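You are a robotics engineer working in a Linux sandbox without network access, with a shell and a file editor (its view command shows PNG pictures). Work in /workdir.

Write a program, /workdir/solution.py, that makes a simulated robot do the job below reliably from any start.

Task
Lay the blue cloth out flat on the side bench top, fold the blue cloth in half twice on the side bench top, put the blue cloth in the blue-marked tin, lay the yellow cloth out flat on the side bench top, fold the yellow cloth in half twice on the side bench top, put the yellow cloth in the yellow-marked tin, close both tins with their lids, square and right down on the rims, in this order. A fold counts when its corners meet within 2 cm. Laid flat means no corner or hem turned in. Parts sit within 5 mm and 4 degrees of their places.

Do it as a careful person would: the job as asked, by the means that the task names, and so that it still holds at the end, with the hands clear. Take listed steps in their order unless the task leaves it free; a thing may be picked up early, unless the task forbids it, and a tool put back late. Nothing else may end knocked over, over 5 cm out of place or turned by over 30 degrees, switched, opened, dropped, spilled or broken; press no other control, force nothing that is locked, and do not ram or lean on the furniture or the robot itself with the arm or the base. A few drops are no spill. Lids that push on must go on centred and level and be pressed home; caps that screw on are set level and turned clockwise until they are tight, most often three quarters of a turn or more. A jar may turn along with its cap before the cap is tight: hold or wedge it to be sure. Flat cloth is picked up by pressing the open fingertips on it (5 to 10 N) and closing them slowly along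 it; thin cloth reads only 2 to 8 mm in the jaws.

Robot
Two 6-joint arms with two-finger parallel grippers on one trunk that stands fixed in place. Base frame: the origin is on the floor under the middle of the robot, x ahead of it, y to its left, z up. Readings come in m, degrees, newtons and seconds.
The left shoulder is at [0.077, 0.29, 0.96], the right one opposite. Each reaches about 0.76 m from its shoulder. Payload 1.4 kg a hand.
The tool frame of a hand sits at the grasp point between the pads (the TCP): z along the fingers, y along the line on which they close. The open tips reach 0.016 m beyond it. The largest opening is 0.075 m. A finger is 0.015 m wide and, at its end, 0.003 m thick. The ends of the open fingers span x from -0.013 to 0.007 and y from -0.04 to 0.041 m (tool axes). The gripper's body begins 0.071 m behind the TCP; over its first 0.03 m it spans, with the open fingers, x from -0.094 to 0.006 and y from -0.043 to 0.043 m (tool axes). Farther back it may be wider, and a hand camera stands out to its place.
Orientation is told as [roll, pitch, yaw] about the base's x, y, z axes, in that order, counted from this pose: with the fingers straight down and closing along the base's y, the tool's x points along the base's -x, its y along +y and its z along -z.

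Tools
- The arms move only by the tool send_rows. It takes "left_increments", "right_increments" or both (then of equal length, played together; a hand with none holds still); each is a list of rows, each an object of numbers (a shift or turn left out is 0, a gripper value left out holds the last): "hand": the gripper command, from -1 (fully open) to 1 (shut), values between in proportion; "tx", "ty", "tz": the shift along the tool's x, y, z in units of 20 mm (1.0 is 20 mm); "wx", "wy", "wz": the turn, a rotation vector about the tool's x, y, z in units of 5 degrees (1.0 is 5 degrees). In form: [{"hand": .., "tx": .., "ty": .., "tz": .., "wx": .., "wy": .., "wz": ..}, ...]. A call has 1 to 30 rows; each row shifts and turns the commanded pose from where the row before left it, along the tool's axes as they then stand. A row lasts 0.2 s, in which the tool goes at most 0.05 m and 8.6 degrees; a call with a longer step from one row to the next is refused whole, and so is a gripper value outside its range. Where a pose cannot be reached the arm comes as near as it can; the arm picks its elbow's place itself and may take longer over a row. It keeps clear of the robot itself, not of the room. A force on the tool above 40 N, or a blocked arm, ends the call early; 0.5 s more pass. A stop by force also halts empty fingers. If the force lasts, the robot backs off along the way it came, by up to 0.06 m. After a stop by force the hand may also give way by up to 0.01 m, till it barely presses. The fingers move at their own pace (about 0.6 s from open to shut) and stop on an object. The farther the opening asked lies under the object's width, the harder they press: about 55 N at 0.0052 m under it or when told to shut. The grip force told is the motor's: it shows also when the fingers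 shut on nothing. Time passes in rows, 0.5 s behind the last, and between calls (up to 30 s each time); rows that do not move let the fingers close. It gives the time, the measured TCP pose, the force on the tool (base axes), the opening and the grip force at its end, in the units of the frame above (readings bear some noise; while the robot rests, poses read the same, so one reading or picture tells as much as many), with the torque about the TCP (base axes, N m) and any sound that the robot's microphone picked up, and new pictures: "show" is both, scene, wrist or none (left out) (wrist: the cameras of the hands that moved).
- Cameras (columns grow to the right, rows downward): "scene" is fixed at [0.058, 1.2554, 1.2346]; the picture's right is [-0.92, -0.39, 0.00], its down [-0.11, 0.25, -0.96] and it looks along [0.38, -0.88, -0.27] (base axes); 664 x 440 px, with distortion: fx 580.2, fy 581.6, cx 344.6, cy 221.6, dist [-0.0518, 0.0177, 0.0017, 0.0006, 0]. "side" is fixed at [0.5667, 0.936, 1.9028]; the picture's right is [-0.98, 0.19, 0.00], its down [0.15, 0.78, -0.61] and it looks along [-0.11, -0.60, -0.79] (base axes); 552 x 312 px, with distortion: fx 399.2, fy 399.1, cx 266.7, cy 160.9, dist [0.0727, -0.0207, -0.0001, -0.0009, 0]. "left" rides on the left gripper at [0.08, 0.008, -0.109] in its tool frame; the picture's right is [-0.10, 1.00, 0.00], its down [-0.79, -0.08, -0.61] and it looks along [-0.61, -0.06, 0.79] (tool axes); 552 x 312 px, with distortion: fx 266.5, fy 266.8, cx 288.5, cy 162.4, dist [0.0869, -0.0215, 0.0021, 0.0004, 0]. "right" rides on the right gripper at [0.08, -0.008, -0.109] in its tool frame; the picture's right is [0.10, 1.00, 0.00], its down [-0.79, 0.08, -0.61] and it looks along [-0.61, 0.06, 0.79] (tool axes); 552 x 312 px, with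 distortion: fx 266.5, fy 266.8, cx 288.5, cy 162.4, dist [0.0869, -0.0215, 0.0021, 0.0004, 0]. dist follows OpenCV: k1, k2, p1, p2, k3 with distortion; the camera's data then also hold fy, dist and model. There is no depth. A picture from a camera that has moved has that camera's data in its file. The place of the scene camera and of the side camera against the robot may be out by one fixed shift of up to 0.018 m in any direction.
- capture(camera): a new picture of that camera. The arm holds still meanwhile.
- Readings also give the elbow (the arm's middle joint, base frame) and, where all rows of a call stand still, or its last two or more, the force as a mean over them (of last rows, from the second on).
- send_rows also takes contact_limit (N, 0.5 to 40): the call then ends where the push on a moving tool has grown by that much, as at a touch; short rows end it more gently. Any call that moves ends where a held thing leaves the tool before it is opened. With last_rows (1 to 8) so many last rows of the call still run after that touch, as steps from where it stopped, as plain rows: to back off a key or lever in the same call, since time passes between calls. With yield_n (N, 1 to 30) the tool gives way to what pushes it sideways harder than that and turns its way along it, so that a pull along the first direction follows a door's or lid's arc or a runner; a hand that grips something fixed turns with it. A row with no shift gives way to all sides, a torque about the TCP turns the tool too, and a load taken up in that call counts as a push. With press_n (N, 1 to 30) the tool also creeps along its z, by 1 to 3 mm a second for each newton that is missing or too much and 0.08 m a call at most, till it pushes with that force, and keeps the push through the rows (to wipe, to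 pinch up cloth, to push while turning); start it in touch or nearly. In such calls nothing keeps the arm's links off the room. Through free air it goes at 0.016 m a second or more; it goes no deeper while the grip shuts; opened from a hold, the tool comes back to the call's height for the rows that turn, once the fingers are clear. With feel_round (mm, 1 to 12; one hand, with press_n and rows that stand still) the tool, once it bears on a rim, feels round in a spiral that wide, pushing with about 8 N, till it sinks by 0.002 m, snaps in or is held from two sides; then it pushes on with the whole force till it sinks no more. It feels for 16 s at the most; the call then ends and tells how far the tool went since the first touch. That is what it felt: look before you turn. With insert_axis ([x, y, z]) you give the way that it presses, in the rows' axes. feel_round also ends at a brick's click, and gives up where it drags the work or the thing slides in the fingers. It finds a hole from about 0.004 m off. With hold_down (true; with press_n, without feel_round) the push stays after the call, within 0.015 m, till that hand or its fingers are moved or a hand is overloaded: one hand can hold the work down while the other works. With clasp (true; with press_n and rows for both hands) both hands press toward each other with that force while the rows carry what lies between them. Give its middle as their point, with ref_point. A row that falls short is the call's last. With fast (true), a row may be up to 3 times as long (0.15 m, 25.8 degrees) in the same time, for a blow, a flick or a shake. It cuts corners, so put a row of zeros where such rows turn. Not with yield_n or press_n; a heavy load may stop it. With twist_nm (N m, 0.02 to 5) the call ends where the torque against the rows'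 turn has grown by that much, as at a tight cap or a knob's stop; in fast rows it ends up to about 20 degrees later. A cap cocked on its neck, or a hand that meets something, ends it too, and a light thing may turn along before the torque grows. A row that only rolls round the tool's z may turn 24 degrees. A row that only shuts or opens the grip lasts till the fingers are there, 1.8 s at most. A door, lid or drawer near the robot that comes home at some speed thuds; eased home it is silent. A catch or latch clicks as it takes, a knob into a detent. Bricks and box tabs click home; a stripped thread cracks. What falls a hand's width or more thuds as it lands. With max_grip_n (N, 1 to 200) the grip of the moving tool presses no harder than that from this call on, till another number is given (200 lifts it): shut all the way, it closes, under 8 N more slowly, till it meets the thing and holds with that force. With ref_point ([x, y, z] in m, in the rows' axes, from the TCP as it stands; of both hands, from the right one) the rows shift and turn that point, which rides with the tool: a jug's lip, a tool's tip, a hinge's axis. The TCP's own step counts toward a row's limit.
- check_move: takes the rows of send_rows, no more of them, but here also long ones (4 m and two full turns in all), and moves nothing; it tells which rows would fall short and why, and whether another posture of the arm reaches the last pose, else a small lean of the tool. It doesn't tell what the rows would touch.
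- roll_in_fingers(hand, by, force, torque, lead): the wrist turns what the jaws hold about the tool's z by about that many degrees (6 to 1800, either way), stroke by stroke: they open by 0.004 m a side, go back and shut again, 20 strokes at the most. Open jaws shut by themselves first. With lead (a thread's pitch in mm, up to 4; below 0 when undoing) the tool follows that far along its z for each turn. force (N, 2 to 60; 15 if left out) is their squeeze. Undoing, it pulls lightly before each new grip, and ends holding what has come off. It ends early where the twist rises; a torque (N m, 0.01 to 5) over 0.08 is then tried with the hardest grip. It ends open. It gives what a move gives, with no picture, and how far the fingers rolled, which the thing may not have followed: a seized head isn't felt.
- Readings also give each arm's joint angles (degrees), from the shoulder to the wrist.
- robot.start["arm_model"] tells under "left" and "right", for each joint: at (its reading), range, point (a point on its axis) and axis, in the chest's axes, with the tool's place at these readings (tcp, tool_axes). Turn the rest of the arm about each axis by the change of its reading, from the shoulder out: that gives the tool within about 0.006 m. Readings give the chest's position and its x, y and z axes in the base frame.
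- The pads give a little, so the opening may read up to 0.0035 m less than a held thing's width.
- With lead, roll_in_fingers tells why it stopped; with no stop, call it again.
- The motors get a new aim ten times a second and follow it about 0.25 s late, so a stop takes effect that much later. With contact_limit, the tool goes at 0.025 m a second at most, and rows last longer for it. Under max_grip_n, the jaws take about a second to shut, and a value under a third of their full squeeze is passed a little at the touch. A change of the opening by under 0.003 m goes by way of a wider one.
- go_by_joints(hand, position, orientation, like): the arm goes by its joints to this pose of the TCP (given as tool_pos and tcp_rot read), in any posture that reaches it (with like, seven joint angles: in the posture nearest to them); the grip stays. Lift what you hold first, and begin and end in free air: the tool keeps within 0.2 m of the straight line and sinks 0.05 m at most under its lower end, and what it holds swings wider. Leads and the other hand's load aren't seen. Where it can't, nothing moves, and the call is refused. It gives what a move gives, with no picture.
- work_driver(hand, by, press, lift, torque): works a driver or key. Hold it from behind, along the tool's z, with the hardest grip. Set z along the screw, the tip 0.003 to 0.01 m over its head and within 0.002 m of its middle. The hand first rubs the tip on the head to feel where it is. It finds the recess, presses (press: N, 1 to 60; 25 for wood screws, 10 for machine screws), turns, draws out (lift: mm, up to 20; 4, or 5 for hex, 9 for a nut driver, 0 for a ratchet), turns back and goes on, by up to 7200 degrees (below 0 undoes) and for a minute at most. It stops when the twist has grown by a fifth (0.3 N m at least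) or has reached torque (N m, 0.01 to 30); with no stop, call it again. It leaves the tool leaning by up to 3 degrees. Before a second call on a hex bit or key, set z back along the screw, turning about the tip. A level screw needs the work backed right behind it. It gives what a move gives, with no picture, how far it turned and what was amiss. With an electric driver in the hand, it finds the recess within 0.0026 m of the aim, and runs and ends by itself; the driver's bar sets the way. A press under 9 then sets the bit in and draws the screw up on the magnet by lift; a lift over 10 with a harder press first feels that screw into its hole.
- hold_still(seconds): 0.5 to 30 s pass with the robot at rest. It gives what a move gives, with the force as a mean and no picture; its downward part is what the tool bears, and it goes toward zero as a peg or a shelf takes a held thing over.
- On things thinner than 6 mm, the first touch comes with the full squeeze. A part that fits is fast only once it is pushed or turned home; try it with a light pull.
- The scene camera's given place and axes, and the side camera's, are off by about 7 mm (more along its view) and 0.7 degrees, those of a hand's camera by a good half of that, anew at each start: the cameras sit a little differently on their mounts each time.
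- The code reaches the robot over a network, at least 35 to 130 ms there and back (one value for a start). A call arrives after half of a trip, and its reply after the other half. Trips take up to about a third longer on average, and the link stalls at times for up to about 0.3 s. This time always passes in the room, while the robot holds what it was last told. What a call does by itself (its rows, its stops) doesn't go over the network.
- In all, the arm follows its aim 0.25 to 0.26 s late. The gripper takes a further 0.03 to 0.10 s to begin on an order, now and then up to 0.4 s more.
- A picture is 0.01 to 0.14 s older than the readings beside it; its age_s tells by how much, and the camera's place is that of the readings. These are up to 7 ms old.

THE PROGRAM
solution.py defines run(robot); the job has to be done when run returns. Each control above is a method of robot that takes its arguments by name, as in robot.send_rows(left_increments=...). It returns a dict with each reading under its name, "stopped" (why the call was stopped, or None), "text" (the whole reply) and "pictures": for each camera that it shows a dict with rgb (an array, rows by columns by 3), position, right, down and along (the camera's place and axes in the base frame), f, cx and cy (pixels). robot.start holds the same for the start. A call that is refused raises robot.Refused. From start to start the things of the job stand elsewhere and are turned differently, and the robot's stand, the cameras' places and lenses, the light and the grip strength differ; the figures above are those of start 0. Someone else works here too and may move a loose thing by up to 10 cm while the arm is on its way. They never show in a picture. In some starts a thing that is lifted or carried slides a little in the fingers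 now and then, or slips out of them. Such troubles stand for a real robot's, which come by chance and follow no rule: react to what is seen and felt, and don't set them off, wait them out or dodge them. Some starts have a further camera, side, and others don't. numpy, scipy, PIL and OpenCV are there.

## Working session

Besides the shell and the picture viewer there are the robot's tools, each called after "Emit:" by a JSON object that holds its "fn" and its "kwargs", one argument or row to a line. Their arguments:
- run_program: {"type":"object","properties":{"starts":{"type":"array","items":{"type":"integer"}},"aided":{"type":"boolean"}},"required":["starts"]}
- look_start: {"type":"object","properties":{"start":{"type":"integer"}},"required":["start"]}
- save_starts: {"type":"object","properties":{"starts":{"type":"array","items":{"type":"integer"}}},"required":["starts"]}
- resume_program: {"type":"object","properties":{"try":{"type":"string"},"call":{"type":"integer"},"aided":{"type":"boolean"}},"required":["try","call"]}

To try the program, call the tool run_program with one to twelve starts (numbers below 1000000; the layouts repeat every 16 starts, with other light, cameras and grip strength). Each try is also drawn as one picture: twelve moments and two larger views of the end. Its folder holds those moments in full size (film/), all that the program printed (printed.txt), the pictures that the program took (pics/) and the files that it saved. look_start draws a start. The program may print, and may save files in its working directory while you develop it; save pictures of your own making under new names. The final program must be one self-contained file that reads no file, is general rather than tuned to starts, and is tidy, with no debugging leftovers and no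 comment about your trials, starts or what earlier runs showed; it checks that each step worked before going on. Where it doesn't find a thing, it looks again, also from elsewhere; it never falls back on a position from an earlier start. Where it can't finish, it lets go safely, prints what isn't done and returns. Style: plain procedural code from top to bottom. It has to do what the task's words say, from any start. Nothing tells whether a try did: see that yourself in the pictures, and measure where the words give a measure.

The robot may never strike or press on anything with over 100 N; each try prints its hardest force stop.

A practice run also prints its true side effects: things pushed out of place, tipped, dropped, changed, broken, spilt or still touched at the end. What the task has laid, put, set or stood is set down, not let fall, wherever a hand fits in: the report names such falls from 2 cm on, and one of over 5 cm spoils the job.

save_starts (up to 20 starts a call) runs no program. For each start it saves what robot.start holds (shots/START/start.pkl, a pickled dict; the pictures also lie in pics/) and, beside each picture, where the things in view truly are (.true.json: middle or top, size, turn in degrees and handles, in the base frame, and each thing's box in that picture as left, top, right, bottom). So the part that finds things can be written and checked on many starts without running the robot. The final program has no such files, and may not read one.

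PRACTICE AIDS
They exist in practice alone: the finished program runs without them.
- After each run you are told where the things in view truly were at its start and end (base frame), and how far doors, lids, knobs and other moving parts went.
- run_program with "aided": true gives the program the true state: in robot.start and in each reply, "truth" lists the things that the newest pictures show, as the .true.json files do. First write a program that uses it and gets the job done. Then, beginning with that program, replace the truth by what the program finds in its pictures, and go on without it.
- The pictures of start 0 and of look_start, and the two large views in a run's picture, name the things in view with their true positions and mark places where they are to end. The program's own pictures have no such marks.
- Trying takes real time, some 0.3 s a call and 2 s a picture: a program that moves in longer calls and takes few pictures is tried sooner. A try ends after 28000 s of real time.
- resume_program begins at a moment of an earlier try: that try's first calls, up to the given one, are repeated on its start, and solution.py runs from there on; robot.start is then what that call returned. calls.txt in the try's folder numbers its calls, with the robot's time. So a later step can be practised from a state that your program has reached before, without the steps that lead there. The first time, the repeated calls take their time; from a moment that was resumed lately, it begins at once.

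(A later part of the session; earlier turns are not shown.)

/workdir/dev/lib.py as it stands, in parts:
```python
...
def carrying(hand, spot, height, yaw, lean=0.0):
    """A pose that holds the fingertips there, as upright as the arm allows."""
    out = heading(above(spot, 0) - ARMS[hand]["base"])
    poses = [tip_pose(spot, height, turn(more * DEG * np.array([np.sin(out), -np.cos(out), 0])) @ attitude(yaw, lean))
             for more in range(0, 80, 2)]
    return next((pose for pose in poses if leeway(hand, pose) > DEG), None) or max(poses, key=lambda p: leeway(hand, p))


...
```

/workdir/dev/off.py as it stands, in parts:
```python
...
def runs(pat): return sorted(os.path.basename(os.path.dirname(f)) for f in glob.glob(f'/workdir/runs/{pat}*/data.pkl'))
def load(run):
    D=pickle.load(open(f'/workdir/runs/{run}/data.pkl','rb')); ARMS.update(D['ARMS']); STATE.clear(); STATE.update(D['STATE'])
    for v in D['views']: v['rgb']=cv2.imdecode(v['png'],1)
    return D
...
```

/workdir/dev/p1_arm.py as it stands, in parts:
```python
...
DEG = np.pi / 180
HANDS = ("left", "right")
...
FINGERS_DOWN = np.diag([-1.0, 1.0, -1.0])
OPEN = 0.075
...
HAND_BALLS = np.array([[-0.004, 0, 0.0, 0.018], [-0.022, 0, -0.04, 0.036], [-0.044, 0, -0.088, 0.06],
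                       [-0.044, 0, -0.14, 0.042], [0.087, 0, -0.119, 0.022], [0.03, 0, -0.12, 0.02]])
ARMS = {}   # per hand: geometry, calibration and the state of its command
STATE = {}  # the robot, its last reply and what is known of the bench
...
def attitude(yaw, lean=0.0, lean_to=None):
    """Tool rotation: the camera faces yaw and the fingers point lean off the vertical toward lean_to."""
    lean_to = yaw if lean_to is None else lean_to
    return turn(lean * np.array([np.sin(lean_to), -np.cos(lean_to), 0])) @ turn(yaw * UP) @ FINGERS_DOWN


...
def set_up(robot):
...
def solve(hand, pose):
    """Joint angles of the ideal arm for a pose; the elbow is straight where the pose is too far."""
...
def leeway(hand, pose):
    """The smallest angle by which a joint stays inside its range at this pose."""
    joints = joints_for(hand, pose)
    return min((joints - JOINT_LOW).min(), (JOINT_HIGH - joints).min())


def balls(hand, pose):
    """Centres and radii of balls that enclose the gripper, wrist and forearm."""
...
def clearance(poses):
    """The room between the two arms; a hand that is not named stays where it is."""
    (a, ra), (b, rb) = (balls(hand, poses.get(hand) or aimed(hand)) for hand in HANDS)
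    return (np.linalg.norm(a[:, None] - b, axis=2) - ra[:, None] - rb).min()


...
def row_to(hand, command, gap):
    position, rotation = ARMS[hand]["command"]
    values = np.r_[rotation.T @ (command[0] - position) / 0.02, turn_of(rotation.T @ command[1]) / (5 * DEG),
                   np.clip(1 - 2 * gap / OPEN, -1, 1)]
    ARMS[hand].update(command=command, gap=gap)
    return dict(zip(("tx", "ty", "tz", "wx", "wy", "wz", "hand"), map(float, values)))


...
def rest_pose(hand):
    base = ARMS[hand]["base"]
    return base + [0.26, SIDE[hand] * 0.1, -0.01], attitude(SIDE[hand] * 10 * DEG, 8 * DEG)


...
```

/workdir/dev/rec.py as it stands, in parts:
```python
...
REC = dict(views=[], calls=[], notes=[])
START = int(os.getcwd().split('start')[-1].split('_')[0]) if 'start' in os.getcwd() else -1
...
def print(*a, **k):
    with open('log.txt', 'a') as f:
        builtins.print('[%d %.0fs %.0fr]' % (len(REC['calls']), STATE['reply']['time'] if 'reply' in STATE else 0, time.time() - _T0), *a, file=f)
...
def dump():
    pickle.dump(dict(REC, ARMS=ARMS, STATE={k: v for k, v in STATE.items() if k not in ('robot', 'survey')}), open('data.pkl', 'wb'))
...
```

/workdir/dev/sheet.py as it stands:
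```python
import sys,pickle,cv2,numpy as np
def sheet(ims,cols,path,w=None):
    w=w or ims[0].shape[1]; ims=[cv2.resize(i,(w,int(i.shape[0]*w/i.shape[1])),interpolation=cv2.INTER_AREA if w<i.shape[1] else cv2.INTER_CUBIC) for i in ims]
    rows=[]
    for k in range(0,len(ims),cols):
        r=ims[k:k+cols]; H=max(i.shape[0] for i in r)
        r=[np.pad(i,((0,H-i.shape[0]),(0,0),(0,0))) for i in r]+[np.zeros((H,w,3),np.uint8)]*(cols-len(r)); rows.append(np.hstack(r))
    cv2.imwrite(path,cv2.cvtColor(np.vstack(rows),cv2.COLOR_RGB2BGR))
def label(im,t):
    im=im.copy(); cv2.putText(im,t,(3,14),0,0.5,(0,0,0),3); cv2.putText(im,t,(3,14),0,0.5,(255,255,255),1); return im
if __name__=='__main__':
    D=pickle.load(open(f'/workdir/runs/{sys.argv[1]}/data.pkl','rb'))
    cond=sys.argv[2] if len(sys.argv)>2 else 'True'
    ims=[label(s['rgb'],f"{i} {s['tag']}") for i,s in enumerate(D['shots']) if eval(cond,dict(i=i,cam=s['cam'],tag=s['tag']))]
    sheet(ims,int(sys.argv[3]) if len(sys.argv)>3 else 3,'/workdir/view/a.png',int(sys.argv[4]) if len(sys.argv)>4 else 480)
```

View /workdir/view/a.png

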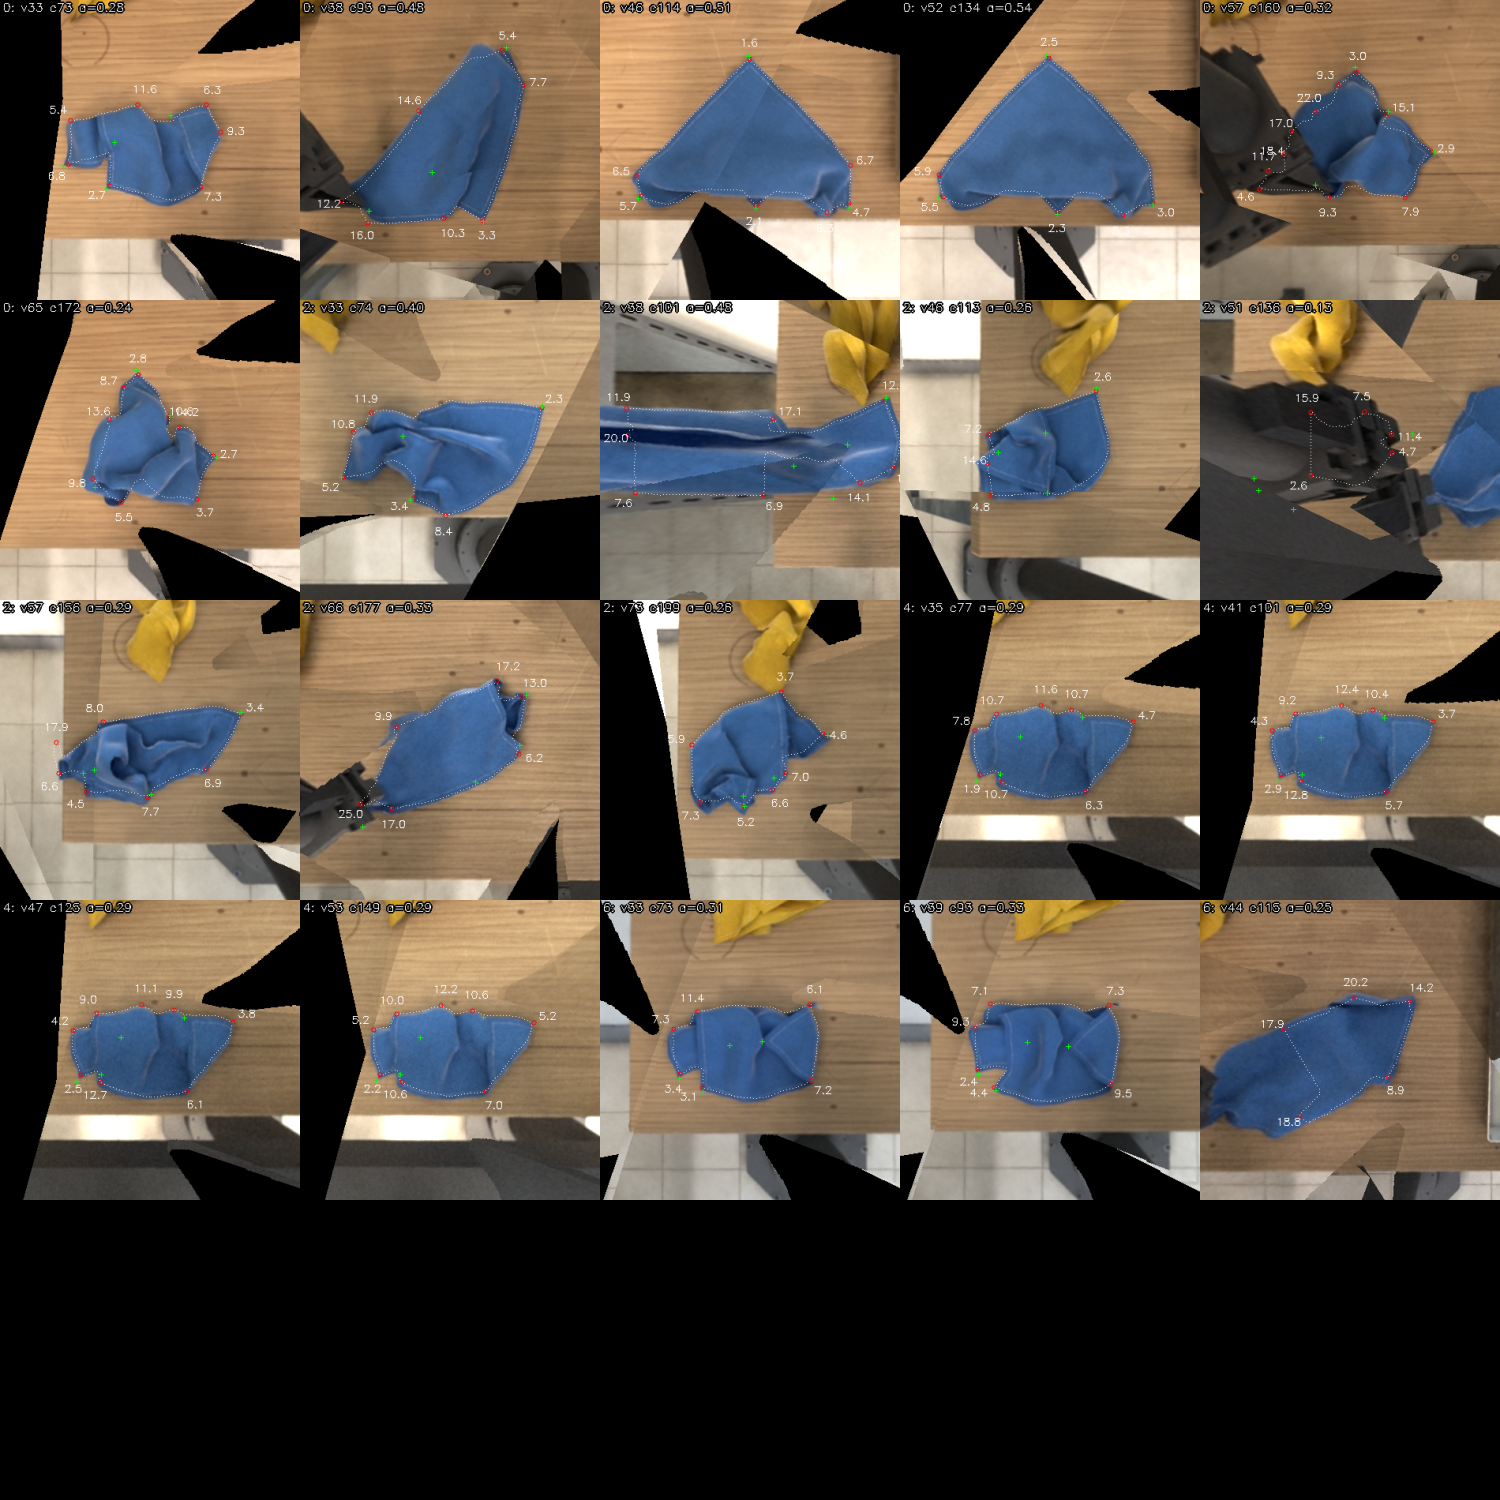

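```bash
cd /workdir; cut -c1-260 runs/007_start4/log.txt | head -40; cut -c1-260 runs/007_start0/log.txt; cat dev/off.py dev/shapes.py dev/build.py
```

```text
[63 95s 116r] calibrated on 1396 sightings, misfit 0.22, bench top at 0.733
[69 131s 133r] bench 0.1652767110619413 0.6812767110619418 {'blue': array([0.247, 0.264]), 'yellow': array([0.503, 0.288])}
[70 132s 134r] MARK cal 70
[76 140s 140r]    >> left hand out of reach, approached as far as the arm can: row 5 (row 5: the arm would meet the robot's body; short by 0.013 m and 4.0 degrees)
[78 142s 142r] state open 0.3 top 45 sides [ 32.  78.  85. 128.] diag [158.  53.] z [ 1.  1. 16.  1.] gaps [0.075, 0.075]
[78 142s 142r] area 0.28958333333333336
[79 143s 142r] MARK state 79
[79 143s 142r] A {'at': [0.214, 0.354], 'index': 423, 'inward': -0.506, 'angle': 1.581, 'blunt': 0.0, 'rough': 0.001, 'raised': 0.061000000685453415, 'hidden': 0.001, 'doubt': 1.899}
[80 143s 143r]    true corner 0 off 9 mm z 1
[81 143s 144r]    >> left hand out of reach, approached as far as the arm can: row 2 (row 2: the arm would meet the robot's body; short by 0.007 m and 7.0 degrees)
[82 145s 145r]    >> left hand out of reach, approached as far as the arm can: row 1 (row 1: the arm would meet the robot's body; short by 0.013 m and 7.0 degrees)
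[84 146s 147r]    >> left hand out of reach, approached as far as the arm can: row 1 (row 1: the arm would meet the robot's body; short by 0.012 m and 7.0 degrees)
[85 146s 148r]    >> left hand out of reach, approached as far as the arm can: row 1 (row 1: the arm would meet the robot's body; short by 0.013 m and 7.0 degrees)
[86 147s 149r]    >> left hand out of reach, approached as far as the arm can: row 1 (row 1: the arm would meet the robot's body; short by 0.014 m and 7.0 degrees)
[87 148s 149r]    >> left hand out of reach, approached as far as the arm can: row 1 (row 1: the arm would meet the robot's body; short by 0.013 m and 7.0 degrees)
[88 149s 150r]    >> left hand out of reach, approached as far as the arm can: row 1 (row 1: the arm would meet the robot's body; short by 0.014 m and 8.0 degrees)
[89 150s 151r]    >> left hand out of reach, approached as far as the arm can: row 1 (row 1: the arm would meet the robot's body; short by 0.037 m and 3.0 degrees)
[89 151s 151r] done False
[90 151s 152r] laid open 0.3 top 45 sides [ 32.  78.  85. 128.] diag [158.  53.] z [ 1.  1. 16.  1.] gaps [0.0, 0.075]
[96 159s 156r]    >> left hand out of reach, approached as far as the arm can: row 1 (row 1: the arm would meet the robot's body; short by 0.011 m and 5.0 degrees)
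[100 161s 159r]    >> left hand out of reach, approached as far as the arm can: row 5 (row 5: the arm would meet the robot's body; short by 0.014 m and 5.0 degrees)
[102 163s 161r] state open 0.3 top 45 sides [ 32.  78.  85. 128.] diag [158.  53.] z [ 1.  1. 16.  1.] gaps [0.075, 0.075]
[102 163s 161r] area 0.29388888888888887
[103 164s 161r] MARK state 103
[103 164s 161r] A {'at': [0.214, 0.354], 'index': 426, 'inward': -0.517, 'angle': 1.707, 'blunt': 0.001, 'rough': 0.001, 'raised': 0.05999999865889549, 'hidden': 0.001, 'doubt': 2.878}
[104 164s 162r]    true corner 0 off 10 mm z 1
[105 164s 163r]    >> left hand out of reach, approached as far as the arm can: row 2 (row 2: the arm would meet the robot's body; short by 0.007 m and 7.0 degrees)
[106 166s 163r]    >> left hand out of reach, approached as far as the arm can: row 1 (row 1: the arm would meet the robot's body; short by 0.013 m and 7.0 degrees)
[108 166s 165r]    >> left hand out of reach, approached as far as the arm can: row 1 (row 1: the arm would meet the robot's body; short by 0.014 m and 7.0 degrees)
[109 167s 166r]    >> left hand out of reach, approached as far as the arm can: row 1 (row 1: the arm would meet the robot's body; short by 0.015 m and 7.0 degrees)
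[110 168s 166r]    >> left hand out of reach, approached as far as the arm can: row 1 (row 1: the arm would meet the robot's body; short by 0.013 m and 7.0 degrees)
[111 169s 167r]    >> left hand out of reach, approached as far as the arm can: row 1 (row 1: the arm would meet the robot's body; short by 0.013 m and 7.0 degrees)
[112 170s 168r]    >> left hand out of reach, approached as far as the arm can: row 1 (row 1: the arm would meet the robot's body; short by 0.014 m and 8.0 degrees)
[113 170s 168r]    >> left hand out of reach, approached as far as the arm can: row 1 (row 1: the arm would meet the robot's body; short by 0.039 m and 3.0 degrees)
[113 171s 168r] done False
[114 171s 169r] laid open 0.3 top 45 sides [ 32.  78.  85. 128.] diag [158.  53.] z [ 1.  1. 16.  1.] gaps [0.0, 0.075]
[120 179s 174r]    >> left hand out of reach, approached as far as the arm can: row 1 (row 1: the arm would meet the robot's body; short by 0.005 m and 2.0 degrees)
[124 182s 177r]    >> left hand out of reach, approached as far as the arm can: row 5 (row 5: the arm would meet the robot's body; short by 0.006 m and 2.0 degrees)
[126 184s 178r] state open 0.3 top 45 sides [ 32.  78.  85. 128.] diag [158.  53.] z [ 1.  1. 16.  1.] gaps [0.0748, 0.075]
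[126 184s 178r] area 0.2946006944444444
[60 102s 113r] calibrated on 1228 sightings, misfit 0.19, bench top at 0.730
[66 136s 128r] bench 0.26493320358461464 0.788933203584615 {'blue': array([0.38, 0.29]), 'yellow': array([0.637, 0.309])}
[67 137s 129r] MARK cal 67
[74 148s 137r] state open 0.29 top 41 sides [ 62.  71.  79. 124.] diag [150.  60.] z [ 3.  1. 12.  1.] gaps [0.075, 0.075]
[74 148s 137r] area 0.27619791666666665
[75 150s 137r] MARK state 75
[75 150s 137r] A {'at': [0.335, 0.332], 'index': 482, 'inward': -0.899, 'angle': 1.727, 'blunt': 0.001, 'rough': 0.001, 'raised': 0.0689999982714653, 'hidden': 0.0, 'doubt': 2.715}
[76 150s 138r]    true corner 3 off 6 mm z 1
[93 193s 218r] B {'at': [0.535, 0.061], 'index': 366, 'inward': 2.791, 'angle': 1.77, 'blunt': 0.003, 'rough': 0.0, 'raised': 0.19300000369548798, 'hidden': 0.0, 'doubt': 5.366}
[94 193s 220r]    true corner 1 off 5 mm z 1
[101 213s 263r] taut at 0.23701927742563397 [4.06, -1.5, 1.3] [-0.89, -0.01, -1.49]
[102 213s 264r] taut open 0.33 top 307 sides [178. 167. 174. 207.] diag [111. 233.] z [161. 281. 146. 280.] gaps [0.0016, 0.002]
[103 218s 277r] done True
[104 218s 278r] laid open 0.51 top 32 sides [224. 219.  99. 145.] diag [192. 244.] z [4. 9. 1. 1.] gaps [0.0016, 0.002]
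[115 236s 293r] state open 0.53 top 30 sides [228. 231. 118. 150.] diag [192. 267.] z [4. 1. 1. 1.] gaps [0.075, 0.075]
[115 236s 293r] area 0.5087847222222223
[116 238s 294r] MARK state 116
[116 238s 294r] A {'at': [0.472, 0.045], 'index': 265, 'inward': 3.136, 'angle': 1.581, 'blunt': 0.001, 'rough': 0.0, 'raised': 0.0689999982714653, 'hidden': 0.0, 'doubt': 1.622}
[117 238s 294r]    true corner 0 off 3 mm z 4
[122 247s 302r] done False
[123 247s 303r] laid open 0.55 top 27 sides [226. 230. 124. 152.] diag [201. 273.] z [12.  1.  1.  1.] gaps [0.0, 0.075]
[135 264s 322r] state open 0.56 top 28 sides [227. 233. 123. 152.] diag [202. 272.] z [3. 1. 1. 1.] gaps [0.0749, 0.0746]
[135 264s 322r] area 0.5376562500000001
[136 266s 323r] MARK state 136
[136 266s 323r] A {'at': [0.285, 0.035], 'index': 669, 'inward': -0.027, 'angle': 1.447, 'blunt': 0.002, 'rough': 0.0, 'raised': 0.05299999937415123, 'hidden': 0.0, 'doubt': 2.276}
[137 266s 323r]    true corner 2 off 2 mm z 1
[160 328s 448r] done False
[161 328s 450r] laid open 0.28 top 48 sides [157. 147.  79. 131.] diag [ 69. 155.] z [1. 1. 1. 1.] gaps [0.0013, 0.0746]
[162 328s 454r]    >> right hand out of reach, approached as far as the arm can: row 5 (row 5: the arm would meet the other arm; short by 0.01 m and 3.0 degrees)
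[173 357s 496r] state open 0.29 top 47 sides [157. 149.  79. 132.] diag [ 71. 158.] z [1. 1. 1. 1.] gaps [0.075, 0.0745]
[173 357s 496r] area 0.24420138888888887
[174 359s 497r] MARK state 174
import sys,glob,pickle,os; sys.path.insert(0,'/workdir/dev')
import lib; from lib import *
from sheet import sheet,label
np.set_printoptions(precision=3,suppress=True,linewidth=200)
def runs(pat): return sorted(os.path.basename(os.path.dirname(f)) for f in glob.glob(f'/workdir/runs/{pat}*/data.pkl'))
def load(run):
    D=pickle.load(open(f'/workdir/runs/{run}/data.pkl','rb')); ARMS.update(D['ARMS']); STATE.clear(); STATE.update(D['STATE'])
    for v in D['views']: v['rgb']=cv2.imdecode(v['png'],1)
    return D
def tr(v,name):
    t=[t for t in v['truth'] or [] if t['name']==name]; return t[0] if t else None
if __name__=='__main__':
    ims=[]
    for r in (runs(sys.argv[1][:-1]) if sys.argv[1][-1]=='*' else sys.argv[1].split(',')):
        D=load(r); cond=sys.argv[2] if len(sys.argv)>2 else 'True'
        ims+=[label(s['rgb'],f"{r[4:]} {i} {s['tag'][-30:]}") for i,s in enumerate(D['views']) if eval(cond,dict(i=i,n=len(D['views']),cam=s['hand'],tag=s['tag'],call=s['call']))]
    sheet(ims,int(sys.argv[3]) if len(sys.argv)>3 else 3,'/workdir/view/a.png',int(sys.argv[4]) if len(sys.argv)>4 else 480)
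from off import *
def mine(P):
    P=np.array(P,float); R,t=STATE['fix']; return np.concatenate([P[...,:2]@R.T+t,P[...,2:]-0.73],-1)
def draw(D,ent,half=0.19,text=''):
    ids,a,k,by=ent; V=[D['views'][i] for i in ids]; s=cloth_shape(V,*a,**k)
    if s is None: return np.zeros((380,380,3),np.uint8)
    st=half/190; P=grid(s['middle'],half,st,k.get('height',0.001))[:380,:380]; im=np.zeros(P.shape,np.float32); 
    for v in sorted(V,key=lambda v:unit(v['place']-above(s['middle'],0))[2]):
        w=sample(v,~grown(ARMS[v['hand']]['fingers'],5),P)[...,None]>.9; im=np.where(w,sample(v,v['rgb'],P),im)
    im=np.ascontiguousarray(np.clip(im*1.3,0,255).astype(np.uint8)[::-1,::-1]); px=lambda p:tuple(int(x) for x in 379-((p[:2]-P[0,0,:2])/st)[::-1])
    for p in s['outline'][::4]: cv2.circle(im,px(p),0,(255,255,255))
    for c in find_corners(s): cv2.circle(im,px(c['at']),3,(255,0,0)); cv2.putText(im,'%.1f'%c['doubt'],px(c['at']-0.02*toward(c['inward'])+[-.004,.012]),0,.45,(255,255,255),1)
    t=[t for t in (tr(v,a[0]+' cloth') for v in V) if t]
    if t and 'fix' in STATE:
        for c in mine(t[-1]['own_corners']): cv2.drawMarker(im,px(c),(0,255,0),0,7)
    return label(im,text+' a=%.2f'%(s['area']/CLOTH**2))
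def finals(D):
    E=[e for e in D.get('shapes',[]) if e[3] not in('find_cloths',) and len(e[0])>1]
    return [e for e,n in zip(E,E[1:]+[None]) if n is None or n[0][0]!=e[0][0]]
if __name__=='__main__':
    ims=[]
    for r in (runs(sys.argv[1][:-1]) if sys.argv[1][-1]=='*' else sys.argv[1].split(',')):
        D=load(r); E=finals(D)
        ims+=[draw(D,e,text=f"{r[9:]}: v{e[0][0]} c{D['views'][e[0][-1]]['call']}") for i,e in enumerate(E) if eval(sys.argv[2] if len(sys.argv)>2 else 'True',dict(i=i,n=len(E),colour=e[1][0],call=D['views'][e[0][-1]]['call'],tag=D['views'][e[0][-1]]['tag']))]
    sheet(ims,int(sys.argv[3]) if len(sys.argv)>3 else 6,'/workdir/view/a.png',int(sys.argv[4]) if len(sys.argv)>4 else 300)
import sys,glob
src=''.join(open(f).read() for f in sorted(glob.glob('/workdir/dev/p[0-9]_*.py')))
open('/workdir/dev/lib.py','w').write(src)
if len(sys.argv)>1 and sys.argv[1]=='lib': sys.exit()
if len(sys.argv)>1:
    src+=open('/workdir/dev/rec.py').read()+open(f'/workdir/dev/{sys.argv[1]}.py').read()+'''
_run = run
def run(robot):
    try: _run(Rec(robot))
    except Exception: print(traceback.format_exc()); builtins.print('CRASH', traceback.format_exc()[-300:])
    finally: dump()
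'''
open('/workdir/solution.py','w').write(src.rstrip()+'\n'); compile(src,'s','exec')
```

```bash
cd /workdir; ls runs/007_start4 runs/007_start4/film shots/4 shots/4/pics; python3 - <<'E'
import cv2,numpy as np
a=cv2.imread('shots/4/pics/000_scene.png');b=cv2.imread('shots/0/pics/000_side.png')
a=cv2.resize(a,None,fx=1.3,fy=1.3);b=cv2.resize(b,(int(b.shape[1]*a.shape[0]/b.shape[0]),a.shape[0]))
cv2.imwrite('view/a.png',np.hstack([a,b]))
E
```

```text
runs/007_start4:
calls.txt
data.pkl
film
film.png
log.txt
mark_103.pkl
mark_127.pkl
mark_151.pkl
mark_70.pkl
mark_79.pkl
pics
printed.txt
solution.py

runs/007_start4/film:
00_0s.png
01_20s.png
02_34s.png
03_51s.png
04_68s.png
05_81s.png
06_126s.png
07_142s.png
08_160s.png
09_182s.png
10_192s.png
11_207s.png

shots/4:
pics
start.pkl

shots/4/pics:
000_left.json
000_left.png
000_left.true.json
000_right.json
000_right.png
000_right.true.json
000_scene.json
000_scene.png
000_scene.true.json
000_side.json
000_side.png
000_side.true.json
```

View /workdir/view/a.png

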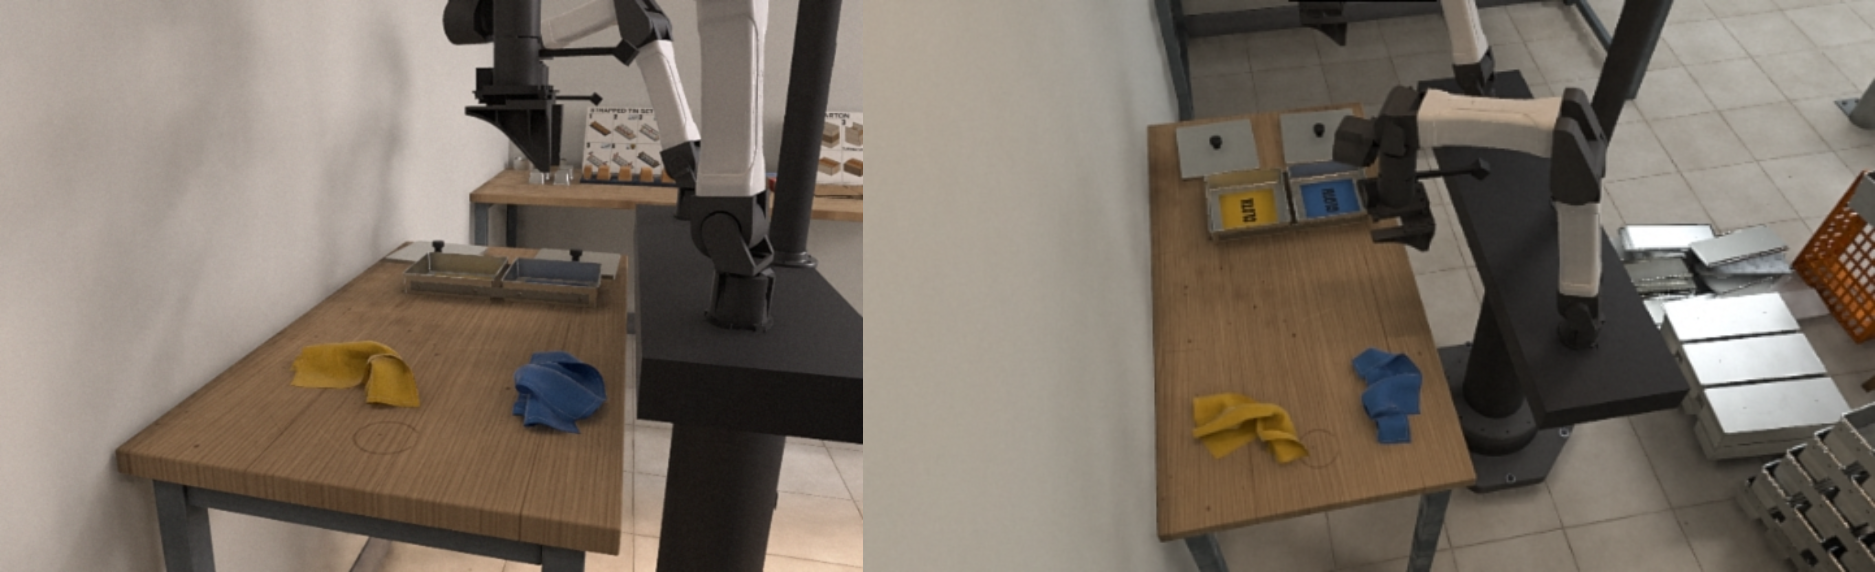

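```bash
cd /workdir; cat > dev/x_body.py <<'E'

def run(robot):
    set_up(robot); rng=np.random.default_rng(START); out=[]
    for h in HANDS:
        p,R=rest_pose(h); ang=Rotation.from_matrix(R@FINGERS_DOWN).as_euler('xyz',degrees=True)
        STATE['reply']=robot.go_by_joints(hand=h,position=p.tolist(),orientation=ang.tolist()); ARMS[h]['command']=(p,R)
    def rnd(h,lo,hi):
        while True:
            pose=(rng.uniform(lo,hi),attitude(rng.uniform(-np.pi,np.pi),rng.uniform(0,45*DEG),rng.uniform(-np.pi,np.pi)))
            if leeway(h,pose)>DEG: return pose
    for k in range(450):
        if START<4:
            h=HANDS[k%2]; poses={h:rnd(h,[0.12,-0.6,0.73],[0.36,0.6,1.12])}
        else:
            while True:
                poses={h:rnd(h,[0.3,-0.1,0.73],[0.55,0.35,1.0]) for h in HANDS}
                if -0.04<clearance(poses)<0.06: break
        rows={}
        for h,pose in poses.items():
            c=ARMS[h]['command']; rows[h+'_increments']=[row_to(h,pose,OPEN)]; ARMS[h]['command']=c
        try: r=robot.r.check_move(**rows)
        except robot.Refused as e: out.append((poses,'REF '+str(e))); continue
        out.append((poses,r['text']))
        if k<2: print({a:b for a,b in r.items() if a!='pictures'})
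    REC['probe']=out
E
python3 dev/build.py x_body
```

```text
(no output)
```

Emit:
{"fn": "run_program", "kwargs": {
  "starts": [0,1,2,4]
}}

```text
start 0: the program ran to its end; ended at 71 s after 452 calls; force stops 0; side effects: none; picture: runs/008_start0/film.png
truly, at the start (base frame, m): blue cloth middle [0.391, 0.293, 0.744], its own corners [[0.364, 0.39, 0.733], [0.393, 0.325, 0.731], [0.427, 0.254, 0.742], [0.334, 0.336, 0.731]], 29% lying open; side bench top top [0.534, -0.04, 0.73], turned -90.0 degrees; blue-marked tin top [0.404, -0.22, 0.733], turned -90.0 degrees; yellow cloth middle [0.631, 0.311, 0.746], its own corners [[0.539, 0.385, 0.738], [0.576, 0.339, 0.731], [0.733, 0.276, 0.731], [0.698, 0.356, 0.732]], 30% lying open; yellow-marked tin top [0.586, -0.22, 0.733], turned -90.0 degrees; square tin lid middle [0.395, -0.431, 0.747], turned -93.0 degrees; square tin lid middle [0.638, -0.43, 0.747], turned 92.0 degrees; strapped tin pair middle [0.495, -0.22, 0.75], turned -90.0 degrees
truly, at the end (base frame, m): blue cloth middle [0.391, 0.293, 0.744], its own corners [[0.364, 0.39, 0.733], [0.393, 0.325, 0.731], [0.427, 0.254, 0.742], [0.334, 0.336, 0.731]], 29% lying open; side bench top top [0.534, -0.04, 0.73], turned -90.0 degrees; blue-marked tin top [0.404, -0.22, 0.733], turned -90.0 degrees; yellow cloth middle [0.631, 0.311, 0.746], its own corners [[0.539, 0.385, 0.738], [0.576, 0.339, 0.731], [0.733, 0.276, 0.731], [0.698, 0.356, 0.732]], 30% lying open; yellow-marked tin top [0.586, -0.22, 0.733], turned -90.0 degrees; square tin lid middle [0.395, -0.431, 0.747], turned -93.0 degrees; square tin lid middle [0.638, -0.43, 0.747], turned 92.0 degrees; strapped tin pair middle [0.495, -0.22, 0.75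], turned -90.0 degrees

start 1: the program ran to its end; ended at 62 s after 452 calls; force stops 0; side effects: none; picture: runs/008_start1/film.png
truly, at the start (base frame, m): blue cloth middle [0.357, 0.35, 0.745], its own corners [[0.324, 0.455, 0.731], [0.368, 0.383, 0.731], [0.375, 0.291, 0.76], [0.292, 0.393, 0.731]], 31% lying open; side bench top top [0.534, 0.01, 0.73], turned -90.0 degrees; blue-marked tin top [0.404, -0.17, 0.733], turned -90.0 degrees; yellow cloth middle [0.638, 0.291, 0.746], its own corners [[0.534, 0.35, 0.735], [0.576, 0.297, 0.731], [0.74, 0.247, 0.731], [0.714, 0.344, 0.731]], 32% lying open; yellow-marked tin top [0.586, -0.17, 0.733], turned -90.0 degrees; square tin lid middle [0.395, -0.374, 0.747], turned -80.0 degrees; square tin lid middle [0.666, -0.364, 0.747], turned -92.0 degrees; strapped tin pair middle [0.495, -0.17, 0.75], turned -90.0 degrees
truly, at the end (base frame, m): blue cloth middle [0.357, 0.35, 0.745], its own corners [[0.324, 0.455, 0.731], [0.368, 0.383, 0.731], [0.375, 0.291, 0.76], [0.292, 0.393, 0.731]], 31% lying open; side bench top top [0.534, 0.01, 0.73], turned -90.0 degrees; blue-marked tin top [0.404, -0.17, 0.733], turned -90.0 degrees; yellow cloth middle [0.638, 0.291, 0.746], its own corners [[0.534, 0.35, 0.735], [0.576, 0.297, 0.731], [0.74, 0.247, 0.731], [0.714, 0.344, 0.731]], 32% lying open; yellow-marked tin top [0.586, -0.17, 0.733], turned -90.0 degrees; square tin lid middle [0.395, -0.374, 0.747], turned -80.0 degrees; square tin lid middle [0.666, -0.364, 0.747], turned -92.0 degrees; strapped tin pair middle [0.495, -0.17, 0.75], turned -90.0 degrees

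start 2: the program ran to its end; ended at 34 s after 452 calls; force stops 0; side effects: none; picture: runs/008_start2/film.png
truly, at the start (base frame, m): blue cloth middle [0.307, 0.226, 0.745], its own corners [[0.269, 0.335, 0.731], [0.321, 0.257, 0.731], [0.359, 0.08, 0.731], [0.24, 0.247, 0.733]], 42% lying open; side bench top top [0.484, -0.04, 0.73], turned -90.0 degrees; blue-marked tin top [0.354, -0.22, 0.733], turned -90.0 degrees; yellow cloth middle [0.537, 0.342, 0.744], its own corners [[0.426, 0.349, 0.731], [0.479, 0.336, 0.731], [0.64, 0.364, 0.731], [0.564, 0.425, 0.731]], 31% lying open; yellow-marked tin top [0.536, -0.22, 0.733], turned -90.0 degrees; square tin lid middle [0.396, -0.425, 0.747], turned -178.0 degrees; square tin lid middle [0.645, -0.42, 0.747], turned 7.0 degrees; strapped tin pair middle [0.445, -0.22, 0.75], turned -90.0 degrees
truly, at the end (base frame, m): blue cloth middle [0.307, 0.226, 0.745], its own corners [[0.269, 0.335, 0.731], [0.321, 0.257, 0.731], [0.359, 0.08, 0.731], [0.24, 0.247, 0.733]], 42% lying open; side bench top top [0.484, -0.04, 0.73], turned -90.0 degrees; blue-marked tin top [0.354, -0.22, 0.733], turned -90.0 degrees; yellow cloth middle [0.537, 0.342, 0.744], its own corners [[0.426, 0.349, 0.731], [0.479, 0.336, 0.731], [0.64, 0.364, 0.731], [0.564, 0.425, 0.731]], 31% lying open; yellow-marked tin top [0.536, -0.22, 0.733], turned -90.0 degrees; square tin lid middle [0.396, -0.425, 0.747], turned -178.0 degrees; square tin lid middle [0.645, -0.42, 0.747], turned 7.0 degrees; strapped tin pair middle [0.445, -0.22, 0.75], turned -90.0 degrees

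start 4: the program ran to its end; ended at 35 s after 452 calls; force stops 0; side effects: none; picture: runs/008_start4/film.png
truly, at the start (base frame, m): blue cloth middle [0.264, 0.274, 0.744], its own corners [[0.217, 0.357, 0.731], [0.272, 0.301, 0.731], [0.297, 0.221, 0.746], [0.225, 0.326, 0.731]], 30% lying open; side bench top top [0.434, 0.01, 0.73], turned -90.0 degrees; blue-marked tin top [0.304, -0.17, 0.733], turned -90.0 degrees; yellow cloth middle [0.51, 0.283, 0.744], its own corners [[0.408, 0.342, 0.732], [0.432, 0.307, 0.731], [0.611, 0.282, 0.731], [0.588, 0.325, 0.732]], 27% lying open; yellow-marked tin top [0.486, -0.17, 0.733], turned -90.0 degrees; square tin lid middle [0.279, -0.377, 0.747], turned -93.0 degrees; square tin lid middle [0.581, -0.374, 0.747], turned -97.0 degrees; strapped tin pair middle [0.395, -0.17, 0.75], turned -90.0 degrees
truly, at the end (base frame, m): blue cloth middle [0.264, 0.274, 0.744], its own corners [[0.217, 0.357, 0.731], [0.272, 0.301, 0.731], [0.297, 0.221, 0.746], [0.225, 0.326, 0.731]], 30% lying open; side bench top top [0.434, 0.01, 0.73], turned -90.0 degrees; blue-marked tin top [0.304, -0.17, 0.733], turned -90.0 degrees; yellow cloth middle [0.51, 0.283, 0.744], its own corners [[0.408, 0.342, 0.732], [0.432, 0.307, 0.731], [0.611, 0.282, 0.731], [0.588, 0.325, 0.732]], 27% lying open; yellow-marked tin top [0.486, -0.17, 0.733], turned -90.0 degrees; square tin lid middle [0.279, -0.377, 0.747], turned -93.0 degrees; square tin lid middle [0.581, -0.374, 0.747], turned -97.0 degrees; strapped tin pair middle [0.395, -0.17, 0.75], turned -90.0 degrees
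```

```bash
cd /workdir/dev; cut -c1-400 ../runs/008_start0/log.txt; cat > t_body.py <<'E'
from off import *
import collections,re
P=[]
for r in runs('008'):
    D=load(r); P+=D['probe']
print(collections.Counter(re.sub(r'[-\d.]+','#',t)[:150] for p,t in P).most_common(12))
pickle.dump(P,open('/workdir/dev/probe.pkl','wb'))
E
python3 t_body.py
```

```text
[2 2s 2r] {'stopped': None, 'text': 'every row is in reach', 'every row is in reach': ''}
[2 2s 2r] {'stopped': None, 'text': 'every row is in reach', 'every row is in reach': ''}
[('every row is in reach', 1312), ("left hand would fall short: row # (row #: the arm would meet the robot's body; short by # m and # degrees; no clear posture reaches the last pose from", 153), ('left hand would fall short: row # (row #: the arm would meet the other arm; short by # m and # degrees; another posture of the arm reaches the last po', 141), ("right hand would fall short: row # (row #: the arm would meet the robot's body; short by # m and # degrees; no clear posture reaches the last pose fro", 133), ('right hand would fall short: row # (row #: the arm would meet the other arm; short by # m and # degrees; another posture of the arm reaches the last p', 17), ('left hand would fall short: row # (row #: joint # at its end (# is at the shoulder); short by # m and # degrees; another posture of the arm reaches th', 13), ('right hand would fall short: row # (row #: joint # at its end (# is at the shoulder); short by # m and # degrees; another posture of the arm reaches t', 11), ('right hand would fall short: row # (row #: joint # at its end (# is at the shoulder); short by # m and # degrees; no clear posture reaches the last po', 7), ('left hand would fall short: row # (row #: joint # at its end (# is at the shoulder); short by # m and #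 degrees; no clear posture reaches the last pos', 6), ("right hand would fall short: row # (row #: the arm would meet the robot's body; short by # m and # degrees; another posture of the arm reaches the las", 3), ('left hand would fall short: row # (row #: the arm would meet the other arm; short by # m and # degrees; no clear posture reaches the last pose from he', 2), ('right hand would fall short: row # (row #: the arm would meet the other arm; short by # m and # degrees; no clear posture reaches the last pose from h', 1)]
```

```bash
cd /workdir/dev; cat > t_body.py <<'E'
from off import *
from scipy.optimize import minimize
load('008_start0'); P=pickle.load(open('/workdir/dev/probe.pkl','rb'))
B=[(list(p.items())[0],'body' in t) for p,t in P if len(p)==1 and 'joint' not in t and 'other arm' not in t]
C=np.array([balls(h,p)[0] for (h,p),b in B]); R=balls(*B[0][0])[1]; y=np.array([b for _,b in B]); base=np.array([ARMS[h]['base'] for (h,p),b in B])
print(base[0],len(y),y.sum())
def room(v):
    d=np.stack([C[...,0]-v[0],np.abs(C[...,1])-v[1],np.abs(C[...,2]-v[2])-v[3]],-1)
    plate=np.linalg.norm(np.maximum(d,0),axis=-1)+np.minimum(d.max(-1),0)-R
    e=C-base[:,None]; e[...,2]=np.maximum(e[...,2]-v[5],0)
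    col=np.linalg.norm(e,axis=-1)-v[4]-R
    return np.minimum(plate,col)[:,:8],plate[:,:8].min(1),col[:,:8].min(1)
def loss(v): r=room(v)[0].min(1); return np.logaddexp(0,np.where(y,r,-r)/0.004).sum()
v=minimize(loss,[.16,.45,.84,.04,.07,0.],method='Powell').x; print(v,loss(v)); r,pl,co=room(v); m=r.min(1)
print('hit but room>0',np.sort(m[y&(m>0)])*1e3, r.argmin(1)[y&(m>0.005)]); print('free but room<0',np.sort(m[~y&(m<0)])*1e3,r.argmin(1)[~y&(m<-0.005)])
for i in np.nonzero(y&(m>0.008))[0]: print(B[i][0][0],B[i][0][1][0],C[i,4],solve(*B[i][0])/DEG)
T=[(p,'other arm' in t) for p,t in P if len(p)==2 and 'joint' not in t]; c=np.array([clearance(p) for p,_ in T]); y=np.array([b for _,b in T])
for lo in np.arange(-.04,.06,.01): s=(c>lo)&(c<lo+.01); print('%.2f'%lo,s.sum(),y[s].sum())
E
python3 t_body.py
```

```text
[0.06 0.3  0.96] 1318 288
[0.173 0.45  0.822 0.034 0.074 0.004] 121.21306872182325
hit but room>0 [ 0.335  0.706  0.916  1.184  1.744  1.99   2.109  2.145  3.351  3.38   3.559  3.628  3.77   3.817  5.031  5.577  7.231  7.959  9.945 10.155 10.816 11.479 13.196 13.686 19.427 19.453] [1 2 1 2 1 0 2 2 0 1 2 1]
free but room<0 [-21.658 -18.345 -18.302 -12.889 -11.506 -11.    -10.609 -10.538 -10.271  -8.131  -7.978  -6.706  -6.697  -5.     -4.962  -4.913  -4.665  -3.068  -2.336  -1.87   -0.762  -0.428  -0.259] [4 4 2 4 2 4 4 4 4 4 2 5 5 4]
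left [ 0.21  -0.032  0.814] [0.152 0.055 0.918] [-63.109  29.715  91.651  48.964   2.655 -11.46 ]
left [0.207 0.411 0.859] [0.233 0.318 0.971] [ 51.199 -23.664 138.483  52.776   1.543 -68.817]
left [0.251 0.19  0.775] [0.351 0.171 0.881] [-49.226  47.532  94.804  80.557 -10.41   81.209]
left [0.136 0.145 0.918] [0.158 0.085 1.051] [-101.052  -13.678  125.786   84.478  -22.97    99.041]
right [ 0.124 -0.203  0.935] [ 0.041 -0.179  1.054] [ 37.977 -30.927 123.588  87.532  -0.349  54.402]
left [ 0.195 -0.089  0.868] [ 0.089 -0.048  0.962] [-77.802  49.795  47.839  88.993 -25.681 -33.797]
right [ 0.124 -0.134  0.93 ] [ 0.194 -0.144  1.06 ] [ 90.231 -35.011 128.906  76.22    7.573 -97.792]
left [0.182 0.094 0.752] [0.235 0.009 0.86 ] [-34.837  49.14   98.866  71.404  20.285 -91.657]
-0.04 54 42
-0.03 44 33
-0.02 63 36
-0.01 40 18
0.00 46 16
0.01 38 5
0.02 40 6
0.03 41 3
0.04 32 0
0.05 45 0
```

```bash
cd /workdir/dev; cat > t_body.py <<'E'
from off import *
from scipy.optimize import minimize
load('008_start0'); P=pickle.load(open('/workdir/dev/probe.pkl','rb'))
B=[(list(p.items())[0],'body' in t) for p,t in P if len(p)==1 and 'joint' not in t and 'other arm' not in t]
B=[b for b in B if b[0][1][0][0]>0.19]
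T=[(p,'other arm' in t) for p,t in P if len(p)==2 and 'joint' not in t]
def pack(L): return np.array([p[0] for h,p in L]),np.array([p[1] for h,p in L]),np.array([balls(h,p)[0][len(HAND_BALLS):] for h,p in L])
pb=pack([b[0] for b in B]); pl=pack([('left',t[0]['left']) for t in T]); pr=pack([('right',t[0]['right']) for t in T])
yb=np.array([b for _,b in B]); yt=np.array([b for _,b in T]); base=np.array([ARMS[h]['base'] for (h,p),b in B])
H0=np.array([[-.004,.035,0,.014],[-.025,.03,-.045,.024],[-.075,.028,-.088,.03],[-.012,.028,-.088,.03],[-.044,0,-.14,.042],[.087,0,-.119,.022],[.03,0,-.12,.02]])
v0=np.r_[H0.ravel(),.045,.045,.05,.04,.04,.06,.17,.822,.034,.074,0.0]
def bl(pk,v):
    H=v[:28].reshape(7,4).copy(); H[4:,1]=0; H=np.vstack([H,H[:4]*[1,-1,1,1]])
    return np.concatenate([pk[0][:,None]+np.einsum('nij,kj->nki',pk[1],H[:,:3]),pk[2]],1),np.r_[H[:,3],v[28:34]]
def rooms(v):
    C,R=bl(pb,v); C=C[:,:13];R=R[:13]; e=C-base[:,None]; e[...,2]=np.maximum(e[...,2],0)
    rb=(np.minimum(np.hypot(np.maximum(C[...,0]-v[34],0),np.maximum(np.abs(C[...,2]-v[35])-v[36],0)),np.linalg.norm(e,axis=-1)-v[37])-R).min(1)
    (a,ra),(b,_)=bl(pl,v),bl(pr,v)
    return rb,(np.linalg.norm(a[:,:,None]-b[:,None],axis=3)-ra[:,None]-ra).min((1,2))-v[38]
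def loss(v): rb,rt=rooms(v); return np.logaddexp(0,np.where(yb,rb,-rb)/0.003).sum()+np.logaddexp(0,np.where(yt,rt,-rt)/0.003).sum()+(((v-v0)/.008)**2).sum()/2
print(loss(v0)); v=minimize(lambda u:loss(u/100),v0*100,method='L-BFGS-B',options=dict(maxiter=60,eps=1e-4)).x/100; print(loss(v)); print(v[:28].reshape(7,4),v[28:])
for m,y in zip(rooms(v),(yb,yt)): print('hit',np.round(np.sort(m[y&(m>0)])*1e3),'free',np.round(np.sort(m[~y&(m<0)])*1e3))
STATE['tins']={'a':np.array([5,5.]),'b':np.array([5.2,5])}
for h in (0,0.06,0.12,0.29,0.36):
    print(h,[(r,round(np.arccos(-carrying('left',ARMS['left']['base'][:2]+[r,0],h,0)[1][2,2])/DEG)) for r in (.15,.2,.3,.35,.4,.45,.5,.55,.6,.65)])
E
python3 t_body.py
```

```text
798.2876683968235
391.3233438176595
[[-0.01   0.027  0.001  0.01 ]
 [-0.035  0.03  -0.046  0.01 ]
 [-0.086  0.034 -0.061  0.007]
 [-0.001  0.037 -0.084  0.006]
 [-0.04  -0.    -0.141  0.029]
 [ 0.079 -0.    -0.113  0.006]
 [ 0.038 -0.    -0.118  0.006]] [0.038 0.027 0.051 0.059 0.034 0.065 0.176 0.822 0.039 0.077 0.005]
hit [ 0.  1.  1.  2.  3.  3.  3.  3.  4.  8. 11.] free [-34. -10. -10.  -7.  -7.  -7.  -7.  -6.  -6.  -6.  -6.  -5.  -4.  -2.  -2.  -2.  -1.  -1.  -1.]
hit [ 0.  0.  1.  1.  3.  3.  4.  5.  5.  6.  6.  7.  7.  7.  7.  8.  9.  9. 14. 15. 17. 19. 23. 24. 27. 33. 38. 41. 54.] free [-76. -38. -32. -23. -22. -19. -17. -17. -17. -13. -12. -10.  -9.  -6.  -6.  -5.  -5.  -5.  -5.  -5.  -4.  -4.  -4.  -3.  -2.  -1.  -1.  -0.  -0.  -0.]
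0 [(0.15, 0), (0.2, 0), (0.3, 0), (0.35, 0), (0.4, 0), (0.45, 0), (0.5, 12), (0.55, 22), (0.6, 34), (0.65, 46)]
0.06 [(0.15, 0), (0.2, 0), (0.3, 0), (0.35, 0), (0.4, 0), (0.45, 2), (0.5, 14), (0.55, 24), (0.6, 36), (0.65, 48)]
0.12 [(0.15, 0), (0.2, 0), (0.3, 0), (0.35, 0), (0.4, 0), (0.45, 6), (0.5, 16), (0.55, 28), (0.6, 38), (0.65, 50)]
0.29 [(0.15, 10), (0.2, 6), (0.3, 6), (0.35, 10), (0.4, 16), (0.45, 26), (0.5, 34), (0.55, 44), (0.6, 54), (0.65, 64)]
0.36 [(0.15, 32), (0.2, 26), (0.3, 22), (0.35, 22), (0.4, 30), (0.45, 38), (0.5, 46), (0.55, 54), (0.6, 62), (0.65, 72)]
```

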